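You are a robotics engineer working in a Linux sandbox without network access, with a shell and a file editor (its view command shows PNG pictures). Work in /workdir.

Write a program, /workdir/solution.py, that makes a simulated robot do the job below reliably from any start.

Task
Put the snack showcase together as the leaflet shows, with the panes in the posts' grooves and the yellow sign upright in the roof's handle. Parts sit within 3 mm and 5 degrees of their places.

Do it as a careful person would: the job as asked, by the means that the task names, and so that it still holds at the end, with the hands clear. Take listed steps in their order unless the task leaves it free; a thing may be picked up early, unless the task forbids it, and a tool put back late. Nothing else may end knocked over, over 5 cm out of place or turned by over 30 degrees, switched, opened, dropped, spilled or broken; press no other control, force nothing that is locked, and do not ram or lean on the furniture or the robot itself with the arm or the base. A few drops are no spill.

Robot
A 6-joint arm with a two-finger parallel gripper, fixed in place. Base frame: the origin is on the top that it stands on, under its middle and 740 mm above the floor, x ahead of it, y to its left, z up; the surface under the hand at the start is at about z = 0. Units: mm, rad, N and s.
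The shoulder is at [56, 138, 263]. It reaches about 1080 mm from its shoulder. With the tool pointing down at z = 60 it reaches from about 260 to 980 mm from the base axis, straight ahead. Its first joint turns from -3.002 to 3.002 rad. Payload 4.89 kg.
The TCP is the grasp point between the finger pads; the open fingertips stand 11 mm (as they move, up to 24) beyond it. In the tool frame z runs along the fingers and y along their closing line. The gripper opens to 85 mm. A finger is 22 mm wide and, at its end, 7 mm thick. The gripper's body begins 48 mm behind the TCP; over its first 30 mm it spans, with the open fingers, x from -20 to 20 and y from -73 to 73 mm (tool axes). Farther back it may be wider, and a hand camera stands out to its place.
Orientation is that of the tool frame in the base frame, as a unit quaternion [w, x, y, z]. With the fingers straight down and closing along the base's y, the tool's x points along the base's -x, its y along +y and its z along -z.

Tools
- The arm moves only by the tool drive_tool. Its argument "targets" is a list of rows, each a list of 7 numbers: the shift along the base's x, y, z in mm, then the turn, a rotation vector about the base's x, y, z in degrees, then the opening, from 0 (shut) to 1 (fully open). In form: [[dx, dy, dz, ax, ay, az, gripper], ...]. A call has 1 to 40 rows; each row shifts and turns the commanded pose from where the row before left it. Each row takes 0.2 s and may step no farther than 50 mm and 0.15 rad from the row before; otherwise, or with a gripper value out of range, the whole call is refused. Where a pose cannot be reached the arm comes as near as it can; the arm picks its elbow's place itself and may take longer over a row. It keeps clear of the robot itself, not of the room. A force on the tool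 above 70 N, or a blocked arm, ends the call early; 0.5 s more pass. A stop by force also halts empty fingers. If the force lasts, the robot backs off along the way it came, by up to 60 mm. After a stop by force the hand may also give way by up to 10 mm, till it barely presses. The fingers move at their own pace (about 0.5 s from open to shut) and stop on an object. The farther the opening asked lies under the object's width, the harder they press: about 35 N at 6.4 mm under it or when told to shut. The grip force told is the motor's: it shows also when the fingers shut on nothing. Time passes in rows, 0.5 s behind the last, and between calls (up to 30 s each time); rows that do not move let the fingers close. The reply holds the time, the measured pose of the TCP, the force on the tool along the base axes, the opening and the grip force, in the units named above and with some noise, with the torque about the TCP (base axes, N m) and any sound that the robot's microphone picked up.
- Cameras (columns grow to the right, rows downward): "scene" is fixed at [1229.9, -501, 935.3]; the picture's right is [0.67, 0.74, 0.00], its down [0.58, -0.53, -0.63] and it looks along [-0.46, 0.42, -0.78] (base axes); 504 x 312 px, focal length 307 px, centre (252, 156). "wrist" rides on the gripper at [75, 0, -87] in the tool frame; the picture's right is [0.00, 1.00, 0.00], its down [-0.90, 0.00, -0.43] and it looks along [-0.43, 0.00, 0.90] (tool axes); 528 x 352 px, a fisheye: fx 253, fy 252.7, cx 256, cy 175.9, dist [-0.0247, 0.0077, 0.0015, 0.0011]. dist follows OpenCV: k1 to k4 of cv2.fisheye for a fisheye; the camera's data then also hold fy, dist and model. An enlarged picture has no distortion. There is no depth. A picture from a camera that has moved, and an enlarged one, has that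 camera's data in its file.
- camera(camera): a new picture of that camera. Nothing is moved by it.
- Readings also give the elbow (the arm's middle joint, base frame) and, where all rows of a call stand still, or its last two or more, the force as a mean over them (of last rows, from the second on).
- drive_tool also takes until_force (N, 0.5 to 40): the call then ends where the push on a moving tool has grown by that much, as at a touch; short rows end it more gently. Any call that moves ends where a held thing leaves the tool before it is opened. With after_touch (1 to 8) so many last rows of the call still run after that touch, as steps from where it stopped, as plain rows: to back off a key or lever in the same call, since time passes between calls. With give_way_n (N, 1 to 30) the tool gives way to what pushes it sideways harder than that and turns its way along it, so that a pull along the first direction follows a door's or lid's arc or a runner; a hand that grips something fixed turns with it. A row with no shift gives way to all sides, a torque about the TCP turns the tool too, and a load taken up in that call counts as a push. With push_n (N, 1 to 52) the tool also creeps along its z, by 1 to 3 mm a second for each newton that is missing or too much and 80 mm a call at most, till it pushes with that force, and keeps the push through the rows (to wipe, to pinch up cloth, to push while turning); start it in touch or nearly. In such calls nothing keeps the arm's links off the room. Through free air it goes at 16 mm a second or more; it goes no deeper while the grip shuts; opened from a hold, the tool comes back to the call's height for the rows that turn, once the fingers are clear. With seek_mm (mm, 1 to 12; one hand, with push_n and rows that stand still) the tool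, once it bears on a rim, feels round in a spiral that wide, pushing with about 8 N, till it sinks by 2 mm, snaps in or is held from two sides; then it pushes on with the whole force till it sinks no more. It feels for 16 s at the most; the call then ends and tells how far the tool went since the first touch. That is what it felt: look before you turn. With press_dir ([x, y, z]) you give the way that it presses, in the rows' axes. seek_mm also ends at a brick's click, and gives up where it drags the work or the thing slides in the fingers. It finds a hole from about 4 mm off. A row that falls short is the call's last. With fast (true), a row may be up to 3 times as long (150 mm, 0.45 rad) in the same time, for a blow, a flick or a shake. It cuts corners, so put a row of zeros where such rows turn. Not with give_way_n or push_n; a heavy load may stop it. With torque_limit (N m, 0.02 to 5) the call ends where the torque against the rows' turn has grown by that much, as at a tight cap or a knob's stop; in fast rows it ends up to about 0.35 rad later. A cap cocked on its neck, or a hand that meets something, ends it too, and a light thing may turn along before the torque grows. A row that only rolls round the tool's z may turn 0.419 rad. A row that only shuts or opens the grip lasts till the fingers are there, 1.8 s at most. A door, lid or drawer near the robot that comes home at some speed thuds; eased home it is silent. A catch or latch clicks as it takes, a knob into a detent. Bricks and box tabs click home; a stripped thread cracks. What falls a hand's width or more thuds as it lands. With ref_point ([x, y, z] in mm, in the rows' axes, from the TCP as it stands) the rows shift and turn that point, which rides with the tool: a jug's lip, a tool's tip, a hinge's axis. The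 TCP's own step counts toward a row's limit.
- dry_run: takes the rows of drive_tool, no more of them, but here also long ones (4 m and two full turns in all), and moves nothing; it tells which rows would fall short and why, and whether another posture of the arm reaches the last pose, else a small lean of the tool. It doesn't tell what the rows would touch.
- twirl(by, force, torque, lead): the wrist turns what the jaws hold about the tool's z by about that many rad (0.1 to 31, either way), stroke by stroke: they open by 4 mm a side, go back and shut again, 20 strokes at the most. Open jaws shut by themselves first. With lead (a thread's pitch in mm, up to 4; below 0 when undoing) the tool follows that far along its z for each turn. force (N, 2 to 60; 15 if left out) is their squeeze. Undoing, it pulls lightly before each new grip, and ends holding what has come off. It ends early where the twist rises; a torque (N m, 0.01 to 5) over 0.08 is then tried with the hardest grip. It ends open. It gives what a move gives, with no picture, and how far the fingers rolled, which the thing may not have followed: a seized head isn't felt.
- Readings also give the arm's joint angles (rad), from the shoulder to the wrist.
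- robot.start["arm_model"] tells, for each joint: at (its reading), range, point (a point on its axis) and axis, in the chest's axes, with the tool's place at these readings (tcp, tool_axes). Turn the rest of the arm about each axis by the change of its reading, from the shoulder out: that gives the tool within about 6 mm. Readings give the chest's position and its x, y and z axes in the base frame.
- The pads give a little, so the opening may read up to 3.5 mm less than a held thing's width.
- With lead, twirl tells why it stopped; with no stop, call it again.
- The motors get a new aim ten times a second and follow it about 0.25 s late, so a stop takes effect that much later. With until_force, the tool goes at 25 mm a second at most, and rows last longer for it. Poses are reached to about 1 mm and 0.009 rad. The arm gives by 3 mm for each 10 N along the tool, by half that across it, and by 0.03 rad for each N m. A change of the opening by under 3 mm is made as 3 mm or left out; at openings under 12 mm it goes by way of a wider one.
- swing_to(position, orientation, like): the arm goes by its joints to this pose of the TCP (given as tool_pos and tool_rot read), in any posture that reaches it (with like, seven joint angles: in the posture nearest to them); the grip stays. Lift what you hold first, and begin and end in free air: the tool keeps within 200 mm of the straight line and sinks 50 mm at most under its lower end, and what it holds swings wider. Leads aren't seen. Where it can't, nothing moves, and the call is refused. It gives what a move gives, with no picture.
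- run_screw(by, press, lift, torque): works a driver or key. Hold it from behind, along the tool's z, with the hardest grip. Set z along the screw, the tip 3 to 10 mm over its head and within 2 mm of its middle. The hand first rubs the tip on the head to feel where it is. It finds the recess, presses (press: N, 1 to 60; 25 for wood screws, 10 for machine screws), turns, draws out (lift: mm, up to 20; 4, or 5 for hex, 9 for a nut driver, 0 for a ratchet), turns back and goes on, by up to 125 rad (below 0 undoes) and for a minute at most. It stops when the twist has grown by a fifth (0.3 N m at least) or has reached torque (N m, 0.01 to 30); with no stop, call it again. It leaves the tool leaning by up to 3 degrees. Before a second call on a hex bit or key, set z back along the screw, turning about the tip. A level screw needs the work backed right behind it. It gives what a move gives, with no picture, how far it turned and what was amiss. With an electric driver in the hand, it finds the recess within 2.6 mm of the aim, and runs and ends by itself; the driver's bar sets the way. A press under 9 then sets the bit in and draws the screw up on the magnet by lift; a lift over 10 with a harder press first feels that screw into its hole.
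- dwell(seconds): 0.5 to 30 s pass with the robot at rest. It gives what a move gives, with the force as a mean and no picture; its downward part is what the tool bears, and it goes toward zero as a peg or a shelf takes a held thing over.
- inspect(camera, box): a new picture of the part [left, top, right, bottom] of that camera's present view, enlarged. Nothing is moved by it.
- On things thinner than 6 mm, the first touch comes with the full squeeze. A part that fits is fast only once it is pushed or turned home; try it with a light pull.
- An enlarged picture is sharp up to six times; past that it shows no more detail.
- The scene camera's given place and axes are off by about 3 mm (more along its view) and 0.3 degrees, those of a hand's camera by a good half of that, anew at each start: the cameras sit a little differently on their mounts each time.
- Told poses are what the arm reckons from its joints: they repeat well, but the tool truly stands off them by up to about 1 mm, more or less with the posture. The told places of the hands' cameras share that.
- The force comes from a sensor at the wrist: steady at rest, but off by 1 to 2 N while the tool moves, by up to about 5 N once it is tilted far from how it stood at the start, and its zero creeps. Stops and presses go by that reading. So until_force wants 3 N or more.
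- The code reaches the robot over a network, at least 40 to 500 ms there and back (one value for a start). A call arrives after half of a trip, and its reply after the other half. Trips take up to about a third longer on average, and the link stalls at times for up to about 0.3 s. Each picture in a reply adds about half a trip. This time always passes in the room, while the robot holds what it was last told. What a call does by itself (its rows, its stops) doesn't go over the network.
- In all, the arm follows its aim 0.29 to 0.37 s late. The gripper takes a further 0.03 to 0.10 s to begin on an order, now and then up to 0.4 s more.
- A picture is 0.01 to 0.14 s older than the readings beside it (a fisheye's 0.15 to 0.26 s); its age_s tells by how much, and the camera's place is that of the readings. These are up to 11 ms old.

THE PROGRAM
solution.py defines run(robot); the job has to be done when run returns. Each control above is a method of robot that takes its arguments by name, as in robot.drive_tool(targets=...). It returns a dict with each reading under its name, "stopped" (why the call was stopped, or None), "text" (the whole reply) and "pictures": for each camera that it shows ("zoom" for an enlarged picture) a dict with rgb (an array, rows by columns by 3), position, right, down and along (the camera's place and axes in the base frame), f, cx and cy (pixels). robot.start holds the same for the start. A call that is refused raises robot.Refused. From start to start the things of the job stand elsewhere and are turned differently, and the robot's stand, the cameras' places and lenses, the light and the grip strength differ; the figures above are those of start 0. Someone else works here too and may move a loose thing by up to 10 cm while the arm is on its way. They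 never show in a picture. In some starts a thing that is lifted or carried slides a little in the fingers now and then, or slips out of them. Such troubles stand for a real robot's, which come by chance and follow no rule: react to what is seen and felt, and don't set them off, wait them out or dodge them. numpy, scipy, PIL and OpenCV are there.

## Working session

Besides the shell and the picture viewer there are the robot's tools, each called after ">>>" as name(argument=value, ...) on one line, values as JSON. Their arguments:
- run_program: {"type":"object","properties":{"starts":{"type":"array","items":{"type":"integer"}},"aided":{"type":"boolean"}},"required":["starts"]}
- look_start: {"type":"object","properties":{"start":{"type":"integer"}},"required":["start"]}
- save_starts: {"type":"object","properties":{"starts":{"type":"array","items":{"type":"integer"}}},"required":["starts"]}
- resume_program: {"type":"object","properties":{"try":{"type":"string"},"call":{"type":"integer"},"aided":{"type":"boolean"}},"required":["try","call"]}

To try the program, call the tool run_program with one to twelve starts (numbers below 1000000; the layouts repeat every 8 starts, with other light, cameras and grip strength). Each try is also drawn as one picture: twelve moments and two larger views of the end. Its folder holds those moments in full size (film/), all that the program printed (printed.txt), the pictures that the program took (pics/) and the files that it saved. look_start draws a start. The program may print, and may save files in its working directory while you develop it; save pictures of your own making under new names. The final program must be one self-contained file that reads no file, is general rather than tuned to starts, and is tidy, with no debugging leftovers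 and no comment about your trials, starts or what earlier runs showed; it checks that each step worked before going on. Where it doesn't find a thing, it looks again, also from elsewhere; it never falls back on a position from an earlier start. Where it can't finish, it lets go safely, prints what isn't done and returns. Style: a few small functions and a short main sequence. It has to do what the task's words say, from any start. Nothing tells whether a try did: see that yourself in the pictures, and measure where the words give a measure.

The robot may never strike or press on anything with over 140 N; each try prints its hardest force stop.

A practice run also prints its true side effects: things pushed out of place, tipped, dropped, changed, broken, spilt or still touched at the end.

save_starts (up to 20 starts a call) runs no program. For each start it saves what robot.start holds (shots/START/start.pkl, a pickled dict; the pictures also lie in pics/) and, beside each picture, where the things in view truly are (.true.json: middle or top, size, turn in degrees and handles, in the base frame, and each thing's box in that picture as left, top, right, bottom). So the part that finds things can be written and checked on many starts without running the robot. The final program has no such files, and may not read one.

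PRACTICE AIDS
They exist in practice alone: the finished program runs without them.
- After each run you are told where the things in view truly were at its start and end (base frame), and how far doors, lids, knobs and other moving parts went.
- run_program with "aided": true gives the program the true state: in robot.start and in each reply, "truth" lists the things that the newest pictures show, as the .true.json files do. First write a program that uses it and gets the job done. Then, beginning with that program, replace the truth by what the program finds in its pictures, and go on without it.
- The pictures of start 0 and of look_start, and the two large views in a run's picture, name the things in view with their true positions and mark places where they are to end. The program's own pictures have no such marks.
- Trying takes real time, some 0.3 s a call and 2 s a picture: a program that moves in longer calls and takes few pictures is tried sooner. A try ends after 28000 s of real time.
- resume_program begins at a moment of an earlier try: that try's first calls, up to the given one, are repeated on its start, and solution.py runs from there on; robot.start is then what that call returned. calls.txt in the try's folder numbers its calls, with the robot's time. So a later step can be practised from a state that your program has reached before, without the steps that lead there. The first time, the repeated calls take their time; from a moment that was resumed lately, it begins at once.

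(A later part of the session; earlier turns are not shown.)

```bash
cd /workdir && cat src/f_job.py
```

```text
# ---------------------------------------------------------------- picking up

def obstacles(site):
    """Boxes round the leaflet, the wall and the tall things on the table."""
    boxes = [(frame(y=site.leaflet), (0, 0, 0), (LEAFLET_END, 300, 270)),
             (frame(y=site.arm.leftmost), (0, 160, 0), (1500, 300, 2000))]
    boxes += [box_of(part, site.base @ place) for part, place in [(BASE, frame()), *site.built]]
    boxes += [box_of(holder, site.seen[holder], 4) for holder in (BLOCK, RACK)]
    return boxes + [box_of(part, site.seen[HOLDERS[part]] @ spot, np.array((8, 6, 1)))
                    for part, spots in site.stock.items() for spot in spots]


def clearance(site, points):
    """The least distance of the points from the table and the things on it."""
    gaps = [points[:, 2].min()]
    for pose, low, high in obstacles(site):
        local = moved(inv(pose), points)
        gaps.append(np.linalg.norm(local - local.clip(low, high), axis=1).min())
    return min(gaps)


def merit(site, tool):
    """How good a pose is for the hand: within reach, clear of things, upright and facing ahead."""
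    room = clearance(site, moved(tool, dots(HAND, 15)[0]))
    if room < 12 or not (reachable(tool) and reachable(tool @ frame(z=-32))):
        return -np.inf
    return min(room, 40) - 0.4 * (180 - tilt_of(tool)) - 0.2 * abs(yaw_of(tool) - 15)


def grasps(part, pose):
    """The usual ways to take a part: a preference, the part's pose as counted for it, the grasp and the opening."""
    for same, (rank, grasp) in product(part.same_poses(pose), enumerate(part.grasps)):
        yield -9 * rank, same, grasp, part.gap


def pinches(site, part, pose):
    """More ways for an awkward pane: off its middle and, if it lies low, at a slant that it follows when lifted."""
    end, steep = part.size[0] / 2 - 10, abs(pose[2, 1]) < 0.6
    holds = [(0, 0), (0, 15), (0, 40), (0, -20), (end / 2, 0), (-end / 2, 0), (-end / 2, 40), (end, 0), (end, 40)]
    holds += [(-end, lean) for lean in (0, 30, 60, 80)]
    slants = [(0, 0)] if steep else [(0, 0), (0, -4), (0, 4), (-22, 0), (22, 0), (-45, 0), (45, 0)]
    for flip, same, (x, lean), (slant, aside) in product((0, 180), part.same_poses(pose), holds, slants):
        grasp, gap = hand(x, z=-5 - 0.07 * abs(lean), lean=lean), part.gap + 0.36 * abs(slant)
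        edge = same @ frame(z=-part.size[2] * (flip > 0), rx=flip)
        tool = edge @ grasp @ frame(0, aside, 13, rx=slant) @ frame(z=-13)
        tips = moved(tool, outline(22, gap + 14, z=9)).reshape(-1, 3)
        room = clearance(site, tips)
        if (room > 0 or steep and tips[:, 2].min() > SIGN.rests) and merit(site, tool @ frame(z=-35)) > -np.inf:
            yield 4 * min(room, 8) - abs(slant) - abs(aside) - 0.1 * abs(x), tool @ inv(grasp), grasp, gap


def best_way(site, ways):
    """The best of these ways to take a part; None if the hand has room for none."""
    def worth(way):
        tool = way[1] @ way[2]
        return way[0] + merit(site, tool) - 15 * sum(apart(tool, other) < 10 for other in site.failed)

    best = max(ways, key=worth, default=None)
    return best[1:] if best and np.isfinite(worth(best)) else None


def clear_way(site, tray):
    """The shift over bare table that brings a tray within reach."""
    travel(site.arm, LOOKOUTS[2])
    clutter = colour_maps(site.arm.look(), 10)["thing"]
    cells = moved(inv(tray), np.stack([MAP_X, MAP_Y, 0 * MAP_X], -1))
    clutter[np.all(np.abs(cells[..., :2]) < (50, 80), -1)] = 0
    rim = moved(tray, dots(outline(90, 160), 10)[0]) - (MAP_X[0, 0], MAP_Y[0, 0], 0)

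    def cost(shift):
        columns, rows, _ = ((rim + np.linspace(0, 1, 8)[:, None, None] * shift) / CELL).T
        return map_coordinates(clutter, [rows, columns], order=0, cval=1).sum() + 0.05 * np.linalg.norm(shift)

    shifts = [np.array((x, y, 0)) for x in range(-240, -30, 15) for y in range(-90, 91, 15)]
    for shift in sorted(shifts, key=cost):
        if merit(site, frame(*(shift + (40, 0, 0))) @ tray @ TRAY.grasps[1]) > 0:
            return shift
    raise Trouble("a tray is out of reach")


def stroke(tray, shift, length):
    """The first and last pose of the tool as a tip, this far beyond the TCP, draws a tray along."""
    outward = np.degrees(np.arctan2(tray[1, 3], tray[0, 3]))
    facing = np.clip(np.degrees(np.arctan2(-shift[1], -shift[0])), outward + 12, outward + 30)
    pull = shift / np.linalg.norm(shift)
    for lean, inset in ((-40, 10), (-40, 18), (-46, 18)):
        tip = frame(*(tray[:3, 3] + inset * pull - (0, 0, 13))) @ hand(yaw=facing - 180, lean=lean)
        hook = tip @ frame(11, 0, -length)
        if posture(raised(hook, 25))[2] < STRETCHED:
            break
    return hook, frame(*(shift + (24 - inset) * pull)) @ hook


def rake(arm, hook, end):
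    """Hooks into a tray, slides it over the table and comes out again."""
    travel(arm, raised(hook, 30))
    if not arm.feel(hook):
        arm.feel(end, force=8, step=5)
    back = frame(*8 * (hook - end)[:3, 3] / apart(hook, end)) @ arm.tool
    arm.go(back, raised(back, 50), step=15)


def pull_nearer(site, tray):
    """Rakes a far tray in with the shut fingers or, if they are too short, with a post that then goes back."""
    arm, shift = site.arm, clear_way(site, tray)
    site.seen.pop(TRAY, None)
    hook, end = stroke(tray, shift, fingertip(0))
    if posture(hook)[2] < STRETCHED + 3:
        arm.grip(0)
        rake(arm, hook, end)
    else:
        home, stock = locate(site, POST), list(site.stock[POST])
        try:
            take(site, POST, home)
            rake(arm, *stroke(tray, shift, moved(arm.hold, (0, 0, -POST.size[2]))[2]))
        except Trouble as trouble:
            print(f"post: {trouble}")
        install(site, POST, inv(site.base) @ home)
        site.stock[POST] = stock
    arm.grip(FULL_GAP)


def draw_over_rack(site, part, pose):
    """Presses on a pane that lies flat on the rack and slides it till its near end stands out."""
    arm, rack = site.arm, site.seen[RACK]
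    x, y, z = moved(inv(rack) @ pose, (0, 0, -part.size[2] / 2))
    tools = [rack @ frame(50, np.clip(y, -40, 40), 4, ry=-lean) @ hand(z=24, yaw=yaw)
             for lean in (0, 15, 30) for yaw in (0, 90, -90)]
    tool = max(tools, key=lambda tool: merit(site, tool))
    if abs(pose[2, 1]) < 0.9 or abs(z) > 12 or x < -35 or merit(site, tool) == -np.inf:
        raise Trouble("the hand cannot get at it")
    arm.grip(0)
    travel(arm, raised(tool, 30))
    arm.feel(raised(tool, -3))
    note("press", numbers(inv(rack) @ arm.tool), arm.force)
    arm.follow([frame(*-min(x + 45, 110) * rack[:3, 0]) @ arm.tool], 5, push_n=5, press_dir=[0, 0, -1])
    note("drawn", numbers(inv(rack) @ arm.tool), arm.force)
    arm.go(raised(arm.tool, 40), step=15)
    arm.grip(FULL_GAP)


def take(site, part, pose):
    """Grips the part or, where the hand cannot get at it, brings it nearer first."""
    arm = site.arm
    if pose[0, 3] < LEAFLET_END:    # the leaflet stands behind whatever lies there, and leans away from it
        site.leaflet = max(site.leaflet, moved(pose, part.corners)[:, 1].max() + 45)
    way = best_way(site, grasps(part, pose))
    arm.loose = part in PANES and (way is None or site.origin is not None or len(site.failed) > 0)
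    if arm.loose:
        way = best_way(site, pinches(site, part, pose))
    if way is not None:
        pick_up(site, part, *way)
    elif part is TRAY and pose[2, 3] == TRAY.rests:
        pull_nearer(site, pose)
    elif part is POST and tilt_of(pose) > 45:
        take(site, LYING_POST, pose @ inv(POST_IN_LYING))
    elif arm.loose:
        draw_over_rack(site, part, pose)
    else:
        raise Trouble("the hand cannot get at it")


def shut(arm, gap, alone):
    """Shuts the fingers; while they stay wider than `alone` they hold a neighbour too, and take a shallower hold."""
    for _ in range(8):
        arm.grip(0)
        if 1 < arm.gap < alone:
            return
        if arm.gap <= 1:
            break
        note("double", arm.gap)
        arm.grip(gap)
        arm.go(arm.tool @ frame(z=-5), rest=1)
    raise Trouble("the fingers did not get hold of it")


def hold_of(arm, pose, grasp):
    """How a part sits in the fingers, which centre it, given that the hand stands a little off the grasp."""
    miss = inv(arm.tool) @ pose @ grasp
    return frame(miss[0, 3], 0, miss[2, 3], ry=turn_of(miss)[1]) @ inv(grasp)


def pick_up(site, part, pose, grasp, gap):
    """Shuts the fingers on the part, after a last look at it, and lifts it."""
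    arm, tool = site.arm, pose @ grasp
    note("grasp", part.name, numbers(pose), numbers(grasp), gap)
    above = tool @ frame(z=min(grasp[2, 3], 0) - 30)
    site.failed.append(tool)    # till the fingers have hold of it
    arm.grip(gap)
    travel(arm, raised(above, 4))
    if part not in SHEETS and tilt_of(pose) < 45:
        if measure(arm, part.close_edges, pose, (2, 2, 0, 0, 0, 1), spacing=part.spacing)[1] < 0.5:
            raise Trouble("it is no longer where it was")
    arm.settle(above)
    tare = arm.weigh() if arm.loose else None
    if arm.feel(tool, force=8, step=5) and not (arm.loose and apart(arm.tool, tool) < 22):
        raise Trouble("the fingers met something")
    shut(arm, gap, alone=6 if part in PANES and gap == part.gap else FULL_GAP)
    site.failed.pop()
    note("grab", part.name, arm.gap, arm.force, numbers(inv(tool) @ arm.tool))
    arm.held, arm.hold = part, hold_of(arm, pose, grasp)
    if site.origin is None and part in HOLDERS:
        del site.stock[part][0]
    site.origin, arm.left_at = pose, None
    site.seen.pop(part, None)
    if part is TRAY and site.bare is None:
        site.bare = pose
    lift(site)
    if arm.loose and arm.weigh() > tare + 4:
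        arm.feel(tool)
        arm.held = None
        site.failed.append(tool)
        raise Trouble("the rack comes up with it")


def way_out(site):
    """Poses on the table that lead the held part out from under the robot's foot plate, if it is there."""
    part, pose = site.arm.held, site.arm.tool @ site.arm.hold
    x, y, z = moved(pose, part.corners).T
    if x.min() > PLATE_FRONT + 15 or y.max() < PLATE_SIDE - 15 or z.min() > PLATE_TOP:
        return []
    pose = raised(pose, -z.min())
    if part is not ROOF:
        return [pose, frame(PLATE_FRONT + 20 - x.min()) @ pose]
    # The roof is too long to rise between the plate and the posts, so it is turned across.
    radius = np.hypot(*ROOF.size[:2]) / 2
    x = moved(site.base, BASE.corners)[:, 0].min() - radius - 12
    y = -np.sqrt(max((PLATE_FRONT + radius) ** 2 - x ** 2, 0))
    return [pose, frame(x, y, ROOF.rests, rz=yaw_of(pose)), frame(x, y, ROOF.rests, rz=-90),
            frame(PLATE_FRONT + 40 + ROOF.size[1] / 2, y, ROOF.rests, rz=-90)]


def lift(site, height=30):
    """Lifts the held part, first bringing it out to where it can rise."""
    arm, way = site.arm, way_out(site)
    if way:
        site.origin, height = way[-1], 90
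        arm.go(*[raised(pose, 20) @ inv(arm.hold) for pose in way], step=16)
    arm.go(raised(arm.tool, height), step=16)


# ---------------------------------------------------------------- putting in

def carry(site, tool):
    """Carries the load to the pose; a dish goes low if nothing tall stands by the way."""
    arm = site.arm
    start, end = (overhead(arm, pose, TRAY_TOPS) for pose in (arm.tool, tool))
    swept = np.vstack([moved(pose, bulk(arm)) for pose in (start, *path(start, end, 30))])
    note("carry", clearance(site, swept))
    travel(arm, tool, TRAY_TOPS if arm.held in (PAN, TRAY) and clearance(site, swept) > 12 else None)


def check_hold(arm):
    """Measures anew how the part sits in the fingers, in case it has slid."""
    part = arm.held
    edges = moved(arm.hold, part.close_edges)
    view, best, shift = arm.look(moved(arm.tool, edges), 30), 0.64, np.eye(4)
    for slide, spans in ((0, (2, 0, 0, 0, 1, 0)), (9, (6, 0, 12, 0, 2, 0)), (16, (12, 0, 22, 0, 10, 0))):
        pose, support = fit([view], edges, arm.tool @ frame(z=slide), spans, (0, 0.3, 0.3, 0.7, 0, 0.5),
                            spacing=part.spacing)
        note("hold", part.name, numbers(inv(arm.tool) @ pose), support)
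        if support - 0.008 * slide > best:    # a long slide needs better backing
            best, shift = support - 0.008 * slide, inv(arm.tool) @ pose
        if best > 0.8:
            break
    arm.hold = shift @ arm.hold


def height_over(arm, target):
    return (arm.tool @ arm.hold)[2, 3] - target[2, 3]


def grip_anew(site):
    """Stands the held pane on bare table, which squares it in the fingers, and takes it again by its middle."""
    arm, part = site.arm, site.arm.held
    foot = dots(outline(part.size[0] + 20, 20, z=-100), 15)[0]

    def worth(spot):
        hands = min(merit(site, spot @ inv(arm.hold)), merit(site, spot @ part.grasps[0]))
        return hands + 5 * clearance(site, moved(spot, foot))

    spot = max((frame(site.bare[0, 3] + ahead, site.bare[1, 3], part.size[2], rz=yaw)
                for ahead in (0, 50, 100) for yaw in (0, 45, -45, 90)), key=worth)
    tool = spot @ inv(arm.hold)
    travel(arm, raised(tool, 75), arm.skyline + 50)    # a pane that has turned in the fingers hangs low
    arm.feel(raised(tool, -6), force=12)
    note("square", numbers(inv(tool) @ arm.tool), arm.force, numbers(spot))
    arm.grip(14)
    arm.feel(tool, spot @ part.grasps[0], force=8)
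    arm.grip(0)
    arm.hold, site.origin = hold_of(arm, spot, part.grasps[0]), spot
    note("regrip", numbers(inv(spot) @ arm.tool @ arm.hold), arm.force, arm.gap)


def thread_pane(arm, target, doubt):
    """Leads the pane's far corner sideways into its groove, then rocks the near corner down into the other."""
    half = arm.held.size[0] / 2
    corner = frame(half, 0, -127)

    def tool(out, depth, rock):
        return target @ frame(half + out, 0, 3 - depth, ry=np.degrees(rock / half / 2)) @ inv(arm.hold @ corner)

    inside, out = -12 - doubt, 2.5 + doubt
    arm.settle(tool(inside, -12, 38), moved(arm.hold, arm.held.corners[4:]))
    if arm.feel(tool(inside, 8, 38), tool(inside + 4, 8, 34)) or arm.feel(tool(out - 2.5, 8, 34), force=4, step=1):
        out = (inv(target) @ arm.tool @ arm.hold @ corner)[0, 3] - half - 1
        note("side touch", out, arm.force)
    if arm.feel(tool(out, 8, 14), tool(out, 12, 0), tool(out - 2.5, 35, 0)):
        note("rock touch", numbers(inv(target) @ arm.tool @ arm.hold))
        raise Trouble("it has missed a groove")


def lower(site, place, misses):
    """Brings the held part down into its place, and makes sure that it stands on the seat."""
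    arm, part = site.arm, site.arm.held
    doubtful = part in PANES and (misses or arm.loose)
    if doubtful:
        grip_anew(site)
    place = max(part.same_poses(place), key=lambda same: merit(site, site.base @ same @ inv(arm.hold)))
    carry(site, raised(site.base @ place @ inv(arm.hold), part.sinks + 32))
    if part is not SIGN and (misses % 3 == 2 if part is ROOF else not base_stayed(site)):
        site.base = find(site, BASE)
        note("rebase", numbers(site.base))
        carry(site, raised(site.base @ place @ inv(arm.hold), part.sinks + 32))
    target = site.base @ place
    if part in PANES:
        thread_pane(arm, target, 18 if doubtful else 0)
    else:
        check_hold(arm)
        arm.settle(raised(target @ inv(arm.hold), part.sinks + 8), moved(arm.hold, part.corners[4:]))
    allowed = part.play + 9 * (misses > 1 and part in (TRAY, ROOF))    # these lie safely even when set down too high
    touched = arm.feel(raised(arm.tool, -7 - height_over(arm, target)))
    note("lower", part.name, touched, numbers(inv(target) @ arm.tool @ arm.hold), arm.force)
    if misses and height_over(arm, target) > allowed and part not in (TRAY, *PANES):
        arm.seek()
        touched = arm.feel(raised(arm.tool, -7 - height_over(arm, target)))
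        note("seek", part.name, touched, numbers(inv(target) @ arm.tool @ arm.hold), arm.force)
    if not touched or height_over(arm, target) > allowed:
        raise Trouble("it does not go home")


def let_go(arm, part):
    """Opens the fingers just enough, and draws them off."""
    arm.held = None
    arm.grip(part.gap)
    arm.go(arm.tool @ frame(z=-55), step=15)
    arm.grip(FULL_GAP if part is not POST else part.gap)


def set_down(site, pose):
    """Sets the held part down at this pose."""
    arm = site.arm
    tool = pose @ inv(arm.hold)
    travel(arm, raised(tool, 50))
    arm.feel(raised(tool, -7))
    arm.left_at = arm.tool
    let_go(arm, arm.held)


def lay_out(site):
    """Lays the held post on bare table, turned so that the hand can stand it up."""
    def worth(lying):
        return max(merit(site, same @ POST.grasps[1]) for same in POST.same_poses(lying @ POST_IN_LYING))

    set_down(site, max((frame(*site.bare[:2, 3], LYING_POST.rests, rz=yaw) for yaw in range(0, 360, 30)), key=worth))


def is_home(part, pose, target):
    """Whether a measured pose lies within the task's tolerance of the target."""
    middle = frame(z=-part.size[2] / 2)
    errors = [np.abs(numbers(inv(same @ middle) @ pose @ middle)) for same in part.same_poses(target)]
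    return any(np.all(error < (2.1, 2.4, min(part.play, 3.6), 5, 5, 4)) for error in errors)


def whereabouts(site, part, target):
    """Where a part is: still waiting, at its place, back in its holder or astray. None if it is not to be found."""
    if site.origin is None:
        try:
            return locate(site, part)
        except Trouble:
            return hunt(site, part)
    in_holder = part in (POST, SIGN) and abs(site.origin[2, 3] - part.rests) < 3
    for guess in [target, back_in_holder(site, part)][:1 + in_holder]:
        pose = see(site, part, guess)
        if pose is not None:
            return pose
    centres = [target, site.arm.left_at] if part is TRAY else [site.arm.left_at, target]
    return hunt(site, part, *[centre for centre in centres if centre is not None], site.origin)


def advance(site, part, place, misses):
    """Does the next stage of one part's way to its place; tells whether it is seen there."""
    arm = site.arm
    if arm.held is LYING_POST:
        lay_out(site)
    elif arm.held:
        lower(site, place, misses)
        let_go(arm, part)
        arm.skyline = max(arm.skyline, (site.base @ place)[2, 3] + 27 * (part is ROOF))
    else:
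        # A falling part can push the base, and the roof hides it once it is in the fingers.
        if arm.left_at is not None or part is ROOF and site.origin is None:
            follow_base(site)
        pose = whereabouts(site, part, site.base @ place)
        if pose is None:
            raise (Stuck if misses >= 2 else Trouble)(f"no {part.name} is to be seen")
        if is_home(part, pose, site.base @ place):
            return True
        take(site, part, pose)
    return False


def install(site, part, place):
    """Gets one part into its place, trying again after each mishap."""
    misses = 0
    for _ in range(16):
        try:
            if advance(site, part, place, misses):
                site.origin, site.arm.left_at, site.failed = None, None, []
                return
            misses = 0
        except Trouble as trouble:
            print(f"{part.name}: {trouble}")
            debug_trouble(site, part, trouble)
            misses += 1
            back_off(site, part, place)
        if misses > 6:
            break
    raise Stuck(f"the {part.name} does not go in")


def back_off(site, part, place):
    """After a mishap: lifts the part clear of its place, or draws the empty hand off."""
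    arm = site.arm
    try:
        if arm.held:
            lift(site, max(part.sinks + 32 - height_over(arm, site.base @ place), 0))
        else:
            let_go(arm, part)
    except Trouble as trouble:
        print(f"{part.name}: {trouble}")


def get_bearings(site):
    """Calibrates the camera and finds the base and the two holders."""
    arm = site.arm
    for _ in range(3):
        try:
            arm.go(raised(arm.tool, 60))
            site.base = site.seen[BASE] = calibrate_wrist(arm, find(site, BASE))
            arm.leftmost, site.leaflet = site.base[1, 3] + (280, 300)
            note("mount", numbers(site.arm.mount))
            note("base", numbers(site.base))
            find(site, BLOCK)
            find(site, RACK)
            return
        except Trouble as trouble:
            print(trouble)
    raise Stuck("the work place is not as expected")


def stand_clear(site):
    """Puts down what is still in the fingers and takes the hand away."""
    arm = site.arm
    try:
        if arm.held:
            set_down(site, site.origin)
        travel(arm, LOOKOUTS[1])
    except Trouble as trouble:
        print(trouble)


def run(robot):
    site = Site(Arm(robot))
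    try:
        get_bearings(site)
        for part, place in debug_plan(site):
            install(site, part, place)
            site.built.append((part, place))
        print("the showcase is together")
    except Stuck as reason:
        print(f"{reason}; not done:", ", ".join(part.name for part, _ in PLAN[len(site.built):]))
    finally:
        stand_clear(site)
```

```bash
cd /workdir && cat src/a_geom.py src/a_parts.py src/c_arm.py
```

```text
"""Builds the snack showcase in the leaflet's order: pan, trays, posts, panes, roof, sign.

Poses are 4x4 matrices in the robot's base frame (mm, degrees). A part's own frame lies in the
middle of its top, x along its length and z up.
"""
from contextlib import suppress
from dataclasses import dataclass, field
from itertools import product

import cv2
import numpy as np
from scipy.ndimage import gaussian_filter1d, map_coordinates, maximum_filter1d
from scipy.optimize import least_squares
from scipy.spatial.transform import Rotation


class Trouble(Exception):
    """A step did not work, and may be tried again."""


class Stuck(Exception):
    """The job cannot go on."""


# ---------------------------------------------------------------- poses

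def frame(x=0.0, y=0.0, z=0.0, rx=0.0, ry=0.0, rz=0.0):
    """A pose from a place and a rotation vector."""
    pose = np.eye(4)
    pose[:3, :3] = Rotation.from_rotvec([rx, ry, rz], degrees=True).as_matrix()
    pose[:3, 3] = x, y, z
    return pose


inv = np.linalg.inv


def moved(pose, points):
    """Points given in the pose's own frame, as seen from outside."""
    return np.asarray(points, float) @ pose[:3, :3].T + pose[:3, 3]


def turn_of(pose):
    return Rotation.from_matrix(pose[:3, :3]).as_rotvec(degrees=True)


def numbers(pose):
    """The six numbers that `frame` makes this pose from."""
    return np.r_[pose[:3, 3], turn_of(pose)]


def yaw_of(pose):
    return np.degrees(np.arctan2(-pose[0, 1], pose[1, 1]))


def tilt_of(pose):
    return np.degrees(np.arccos(np.clip(pose[2, 2], -1, 1)))


def apart(one, other):
    return np.linalg.norm(one[:3, 3] - other[:3, 3])


def raised(pose, height):
    return frame(z=height) @ pose


def hand(x=0.0, y=0.0, z=0.0, yaw=0.0, lean=0.0):
    """The tool pointing down, its camera on the -x side; a lean swings the fingers toward +x."""
    return frame(x, y, z, rz=yaw) @ frame(ry=180.0 - lean)


def outline(length, width, x=0.0, y=0.0, z=0.0, corner=0.0):
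    """The four sides of a level rectangle, and the middles of its corners if these are rounded."""
    a, b = length / 2, width / 2
    sides = [[(-a + corner, s * b, 0), (a - corner, s * b, 0)] for s in (-1, 1)]
    sides += [[(s * a, -b + corner, 0), (s * a, b - corner, 0)] for s in (-1, 1)]
    bend = np.array([(a - 0.55 * corner, b - 0.05 * corner, 0), (a - 0.05 * corner, b - 0.55 * corner, 0)])
    sides += [bend * (s, t, 1) for s in (-1, 1) for t in (-1, 1) if corner]
    return np.array(sides) + (x, y, z)


# ---------------------------------------------------------------- the robot and the parts

CAMERA = frame(75, 0, -86.7, ry=-25.47) @ frame(rz=90)
FULL_GAP = 85.3
FOLDED, STRETCHED = 160.0, 806.0         # the least and the greatest span from shoulder to wrist
ELBOW_ROOM = 190.0                       # how far the elbow may swing out toward the wall on the left
PLATE_FRONT, PLATE_SIDE = 150.0, -215.0  # the robot's own foot plate overhangs the table up to here
PLATE_TOP = 100.0
LEAFLET_END = 620.0                      # the leaflet stands on the left, between the robot and this x


@dataclass(eq=False)
class Part:
    """A kind of part: its shape, and how it is found, gripped and put in."""
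    name: str
    size: tuple
    rests: float                    # the height of its own frame where it waits
    edges: np.ndarray               # seen from above
    close_edges: np.ndarray = None  # seen once the hand is at it, if they are others
    spacing: float = 4.0            # of the points at which the edges are checked from close by
    colour: str = ""
    lookout: int = 0                # where the search for it begins
    turns: tuple = (0, 180)         # about its z, after which it is the same
    grasps: tuple = ()              # poses of the tool in the part's frame
    gap: float = FULL_GAP           # the opening with which the fingers come and go
    sinks: float = 0.0              # how far it goes down past the first edge that it can meet
    play: float = 28.0              # how much higher than reckoned it may be felt to stand on its seat

    def __post_init__(self):
        self.close_edges = self.edges if self.close_edges is None else self.close_edges
        self.corners = np.vstack([outline(*self.size[:2], z=z)[:2] for z in (0, -self.size[2])]).reshape(-1, 3)

    def same_poses(self, pose):
        return [pose @ frame(rz=turn) for turn in self.turns]


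def upright(xs, ys, top, bottom):
    """Vertical edges at each x and y."""
    return np.array([[(x, y, top), (x, y, bottom)] for x in xs for y in ys], float)


def pane(name, length):
    return Part(name, (length, 4, 127), 133, outline(length, 4)[:2],
                grasps=(hand(z=-15, lean=15), hand(-30, z=-5, lean=22), hand(z=-10, yaw=180, lean=-38)),
                gap=16, sinks=130)


SOCKETS = [(x, y) for y in (-80, 80) for x in (130, -130)]
FINGERS = np.array([edge for y in (-42.6, 42.6) for edge in (
    [(-11, y, -24), (-11, y, 6)], [(-8, y, 10.4), (8, y, 10.4)], [(11, y * 1.02, 10.4), (11, y * 1.16, 10.4)])])
HAND = np.vstack([outline(40, 146, z=-48), outline(30, 50, 80, z=-65),
                  outline(80, 80, z=-120), outline(90, 90, z=-200)])

BASE = Part("base", (293.7, 193.7, 52), 52,
            np.vstack([outline(293.7, 193.7), outline(196.4, 96.8)] + [outline(20.9, 20.9, *at) for at in SOCKETS]),
            colour="steel", lookout=1)
BLOCK = Part("post block", (230, 44, 24), 24, outline(230, 44), colour="wood", lookout=1)
RACK = Part("pane rack", (140, 170, 26), 26,
            np.vstack([outline(140, 170)] + [outline(140, 4.8, y=y)[:2] for y in range(-66, 67, 33)]),
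            colour="wood", lookout=2)
PAN = Part("water pan", (190, 90, 28), 28, outline(190, 90, z=-6, corner=8),
           colour="steel", grasps=(hand(5, 0, 4, lean=-20), hand(5, 0, 4, lean=-30)), gap=30, sinks=30)
TRAY_RIM = outline(71, 129, z=-0.8, corner=8)
TRAY = Part("tray", (72, 130, 20), 20, TRAY_RIM, np.vstack([TRAY_RIM, outline(70.4, 110, z=-17.9)[2:3]]),
            colour="steel", lookout=2, gap=20, sinks=5, play=1.9,
            grasps=tuple(hand(0, y, z, lean=lean) for y in (-63.5, 63.5) for z, lean in ((11, 0), (13.5, 20))))
POST = Part("post", (20, 20, 160), 164,
            np.vstack([outline(8, 8), upright([-10], (-10, 10), -40, -160), outline(20, 20, z=-160)[2:3]]
                      + [outline(6, 6, x, y) for x in (-7, 7) for y in (-7, 7)]),
            spacing=1.5, turns=(0, 90, -90, 180), gap=40, sinks=30,
            grasps=(hand(z=-22), hand(-18, z=-15, lean=50), hand(18.5, z=-15, lean=-55)))
LYING_POST = Part("post", (157.5, 20, 20), 20, np.vstack([outline(157.5, 20), outline(95, 5)[:2]]), turns=(0,), gap=40,
                  grasps=tuple(hand(x, 0, 8, yaw) for x in (0, -20, 20, -40, 40, -60, 60) for yaw in (0, 180)))
POST_IN_LYING = frame(78.75, 0, -10, ry=90)
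SHORT_PANE, LONG_PANE = PANES = pane("short pane", 150), pane("long pane", 250)
SIGN = Part("sign", (130, 3, 60), 66, np.vstack([outline(130, 3), upright((-65, 65), [-1.5], 0, -40)]),
            np.vstack([outline(130, 3), upright([-65], (-1.5, 1.5), 0, -60), outline(130, 3, z=-60)[2:3]]),
            spacing=0.25, turns=(0,),
            grasps=(hand(-10, z=-8), hand(z=-3, lean=20), hand(z=-8, yaw=180), hand(z=-6, yaw=180, lean=-35)),
            gap=16, sinks=14, play=12)
ROOF = Part("roof", (292, 192, 13), 13, np.vstack([outline(292, 192), outline(70, 22, z=24)]),
            colour="red", grasps=(hand(4, 0, 29, lean=-20),), gap=46, sinks=8, play=2.5)
SHEETS = (*PANES, SIGN)
HOLDERS = {POST: BLOCK, SHORT_PANE: RACK, LONG_PANE: RACK, SIGN: RACK}
SPOTS = {POST: [frame(x, 0, 140) for x in (90, 30, -30, -90)], SIGN: [frame(0, -66, 40)],
         SHORT_PANE: [frame(0, y, 107) for y in (-33, 0)], LONG_PANE: [frame(0, y, 107) for y in (33, 66)]}
TRAY_TOPS = 72.0

# Each part with its place in the base's frame.
PLAN = [(PAN, frame(z=-2)),
        *[(TRAY, frame(x, 0, 20)) for x in (0, -78.4, 78.4)],
        *[(POST, frame(x, y, 130)) for x, y in SOCKETS],
        *[(SHORT_PANE, frame(x, 0, 127, rz=90)) for x in (-130, 130)],
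        *[(LONG_PANE, frame(0, y, 127)) for y in (80, -80)],
        (ROOF, frame(z=133)),
        (SIGN, frame(z=206))]


# ---------------------------------------------------------------- the arm

def posture(tool):
    """The arm's swivel, its elbow's y and its stretch from shoulder to wrist for a pose of the tool."""
    wrist = moved(tool, (0, 0, -242)) - (60, 0, 263)
    swivel = np.degrees(np.arctan2(wrist[1], wrist[0]) - np.arcsin(min(134 / np.hypot(*wrist[:2]), 1)))
    link = np.cross(tool[:3, 2], frame(rz=swivel)[:3, 1])
    x, _, z = moved(frame(rz=-swivel), wrist - 100 * link / np.linalg.norm(link))
    stretch = np.hypot(x, z)
    pitch = np.arctan2(x, z) - np.arccos(min((425 ** 2 + stretch ** 2 - 392 ** 2) / (850 * stretch), 1))
    return swivel, moved(frame(rz=swivel), (425 * min(np.sin(pitch), 0), 138, 0))[1], stretch


def reachable(tool):
    """Whether the arm can take this pose, short of its joints' ends and clear of the wall."""
    swivel, elbow, stretch = posture(tool)
    return FOLDED < stretch < STRETCHED and elbow < ELBOW_ROOM and abs(heading(tool) - swivel) < 172


def in_reach(tool):
    """The pose itself, or the nearest one that neither overstretches the arm nor swings its elbow to the wall."""
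    outward = tool[:2, 3] / np.linalg.norm(tool[:2, 3])
    while posture(tool)[2] > STRETCHED:
        tool = frame(*-outward) @ tool
    while posture(tool)[1] > ELBOW_ROOM:
        tool = frame(*outward) @ tool
    return tool


def heading(tool):
    """The tool's yaw, counted the way round that the wrist can turn."""
    swivel = posture(tool)[0]
    return swivel + (yaw_of(tool) - swivel + 180) % 360 - 180


def path(start, end, step):
    """Poses from start to end, about a step apart, gently begun and ended."""
    yaws = heading(start), heading(end)
    tilts = [turn_of(frame(rz=-yaw) @ pose @ inv(hand())) for yaw, pose in zip(yaws, (start, end))]
    angle = np.hypot(yaws[1] - yaws[0], np.linalg.norm(tilts[1] - tilts[0]))
    count = int(np.ceil(1.15 * max(apart(start, end) / step, angle / min(7.5, step / 4)) - 1e-3))
    for k in np.arange(1, count + 1) / count:
        share = 0.7 * k + 0.3 * k * k * (3 - 2 * k)
        place, yaw, tilt = (a + (b - a) * share for a, b in ((start[:3, 3], end[:3, 3]), yaws, tilts))
        yield in_reach(frame(*place, rz=yaw) @ frame(0, 0, 0, *tilt) @ hand())


class Arm:
    """Moves the tool to absolute poses and takes calibrated pictures."""

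    def __init__(self, robot):
        self.robot, self.opening = robot, 1.0
        self.held, self.hold = None, None    # the part in the fingers and its pose in the tool's frame
        self.loose = False                   # whether that pose is only rough
        self.left_at = None                  # where the tool was when a part last left it
        self.skyline = 182.0                 # the top of the tallest thing that the hand passes over
        self.leftmost = 110.0                # how near the leaflet and the wall the hand may go to look
        self.mount = np.eye(4)
        self.read(robot.start)

    def read(self, reply):
        w, x, y, z = reply["tool_rot"]
        self.tool = frame(*reply["tool_pos"], *Rotation.from_quat([x, y, z, w]).as_rotvec(degrees=True))
        self.force, self.gap, self.stopped = np.array(reply["ft_force"]), reply["finger_gap"], reply["stopped"]

    def call(self, control, **arguments):
        try:
            return getattr(self.robot, control)(**arguments)
        except self.robot.Refused as refusal:
            raise Trouble(f"{control} was refused ({refusal})")

    def drive(self, rows, **options):
        """Runs rows of shifts and turns, and notices if the load is lost."""
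        self.read(self.call("drive_tool", targets=[[*map(float, row), self.opening] for row in rows], **options))
        if self.held and self.gap < 1:
            self.held, self.left_at = None, self.tool
            raise Trouble("it slipped out of the fingers")

    def follow(self, poses, step, rest=0, **options):
        """Moves by way of each pose; tells whether the tool got to the last."""
        way = [self.tool]
        for pose in poses:
            for stop in path(way[-1], pose, step):
                way += [stop] if apart(way[-1], stop) < 49 else path(way[-1], stop, 20)
        way += [way[-1]] * rest
        for first in range(0, len(way) - 1, 40):
            piece = way[first:first + 41]
            self.drive([[*(b[:3, 3] - a[:3, 3]), *turn_of(b @ inv(a))] for a, b in zip(piece, piece[1:])], **options)
            if self.stopped or apart(self.tool, piece[-1]) > 6:
                note("   short", numbers(self.tool)[:3], numbers(piece[-1])[:3]) if not self.stopped else 0
                return False
        return True

    def go(self, *poses, step=45.0, **options):
        """Through free air, by way of each pose."""
        goal = in_reach(poses[-1])
        if not self.follow(poses, step, **options) and not self.stopped and apart(self.tool, goal) < 40:
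            self.follow([goal], step, **options)
        if self.stopped or apart(self.tool, goal) > 20:
            raise Trouble(f"the arm did not get there ({self.stopped or 'out of reach'})")

    def feel(self, *poses, force=5.0, step=4.0):
        """Slowly by way of each pose; tells whether the tool touched something first."""
        return not self.follow(poses, step, until_force=force)

    def settle(self, pose, points=((0, 0, 0),)):
        """Brings these points of the tool exactly to their places; a short run-up frees sticking joints."""
        for within in np.linspace(0.35, 0.9, 8):
            errors = np.abs(moved(pose, points) - moved(self.tool, points)).max(0)
            if np.all(errors < (within, within, 1.5)):
                return
            self.follow([frame(z=6, rz=0.2) @ pose, pose], 16, rest=1, until_force=12)
            if self.stopped:
                raise Trouble("it met something on the way down")

    def grip(self, gap):
        self.opening = float(gap / FULL_GAP)
        self.drive([[0] * 6] * 2)

    def weigh(self):
        self.read(self.call("dwell", seconds=0.5))
        return -self.force[2]

    def seek(self):
        """Feels round for the opening that the held part has missed."""
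        self.drive([[0] * 6] * 2, push_n=9, seek_mm=4, press_dir=[0, 0, -1])

    def look(self, edges=None, margin=20):
        """A picture from the hand, enlarged round these edges if any are given."""
        if edges is None:
            picture = self.call("camera", camera="wrist")["pictures"]["wrist"]
        else:
            whole = View(self.robot.start["pictures"]["wrist"], self.mount, self.gap, self.tool)
            points = dots(edges, 5)[0]
            seen = whole.shows(points)
            if not seen.any():
                raise Trouble("it is out of view")
            pixels, limit = whole.project(points[seen]), np.array(whole.image.shape[1::-1]) - 1
            low = np.clip(pixels.min(0) - margin, 0, limit - 60)
            high = np.clip(pixels.max(0) + margin, low + 40, limit)
            box = [int(value) for value in (*low, *high)]
            picture = self.call("inspect", camera="wrist", box=box)["pictures"]["zoom"]
        view = View(picture, self.mount, self.gap)
        self.tool = view.tool
        return view


def bulk(arm):
    """Points on the hand and its load, in the tool's frame."""
    load = [moved(arm.hold, outline(*arm.held.size[:2], z=-arm.held.size[2]))] if arm.held else []
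    return dots(np.vstack([HAND, outline(22, 22, z=24), *load]), 15)[0]


def overhead(arm, tool, skyline):
    """The pose, raised if need be till the hand and its load are above the skyline."""
    return raised(tool, max(skyline + 15 - moved(tool, bulk(arm))[:, 2].min(), 0))


def travel(arm, tool, skyline=None):
    """Up, across above the skyline, and gently down to the pose."""
    if np.linalg.norm(tool[:2, 3] - arm.tool[:2, 3]) > 25 or abs(heading(tool) - heading(arm.tool)) > 15:
        arm.go(*[overhead(arm, pose, skyline or arm.skyline) for pose in (arm.tool, tool)], step=35 if arm.held else 45)
    arm.go(tool, step=20, rest=2, until_force=15)
```

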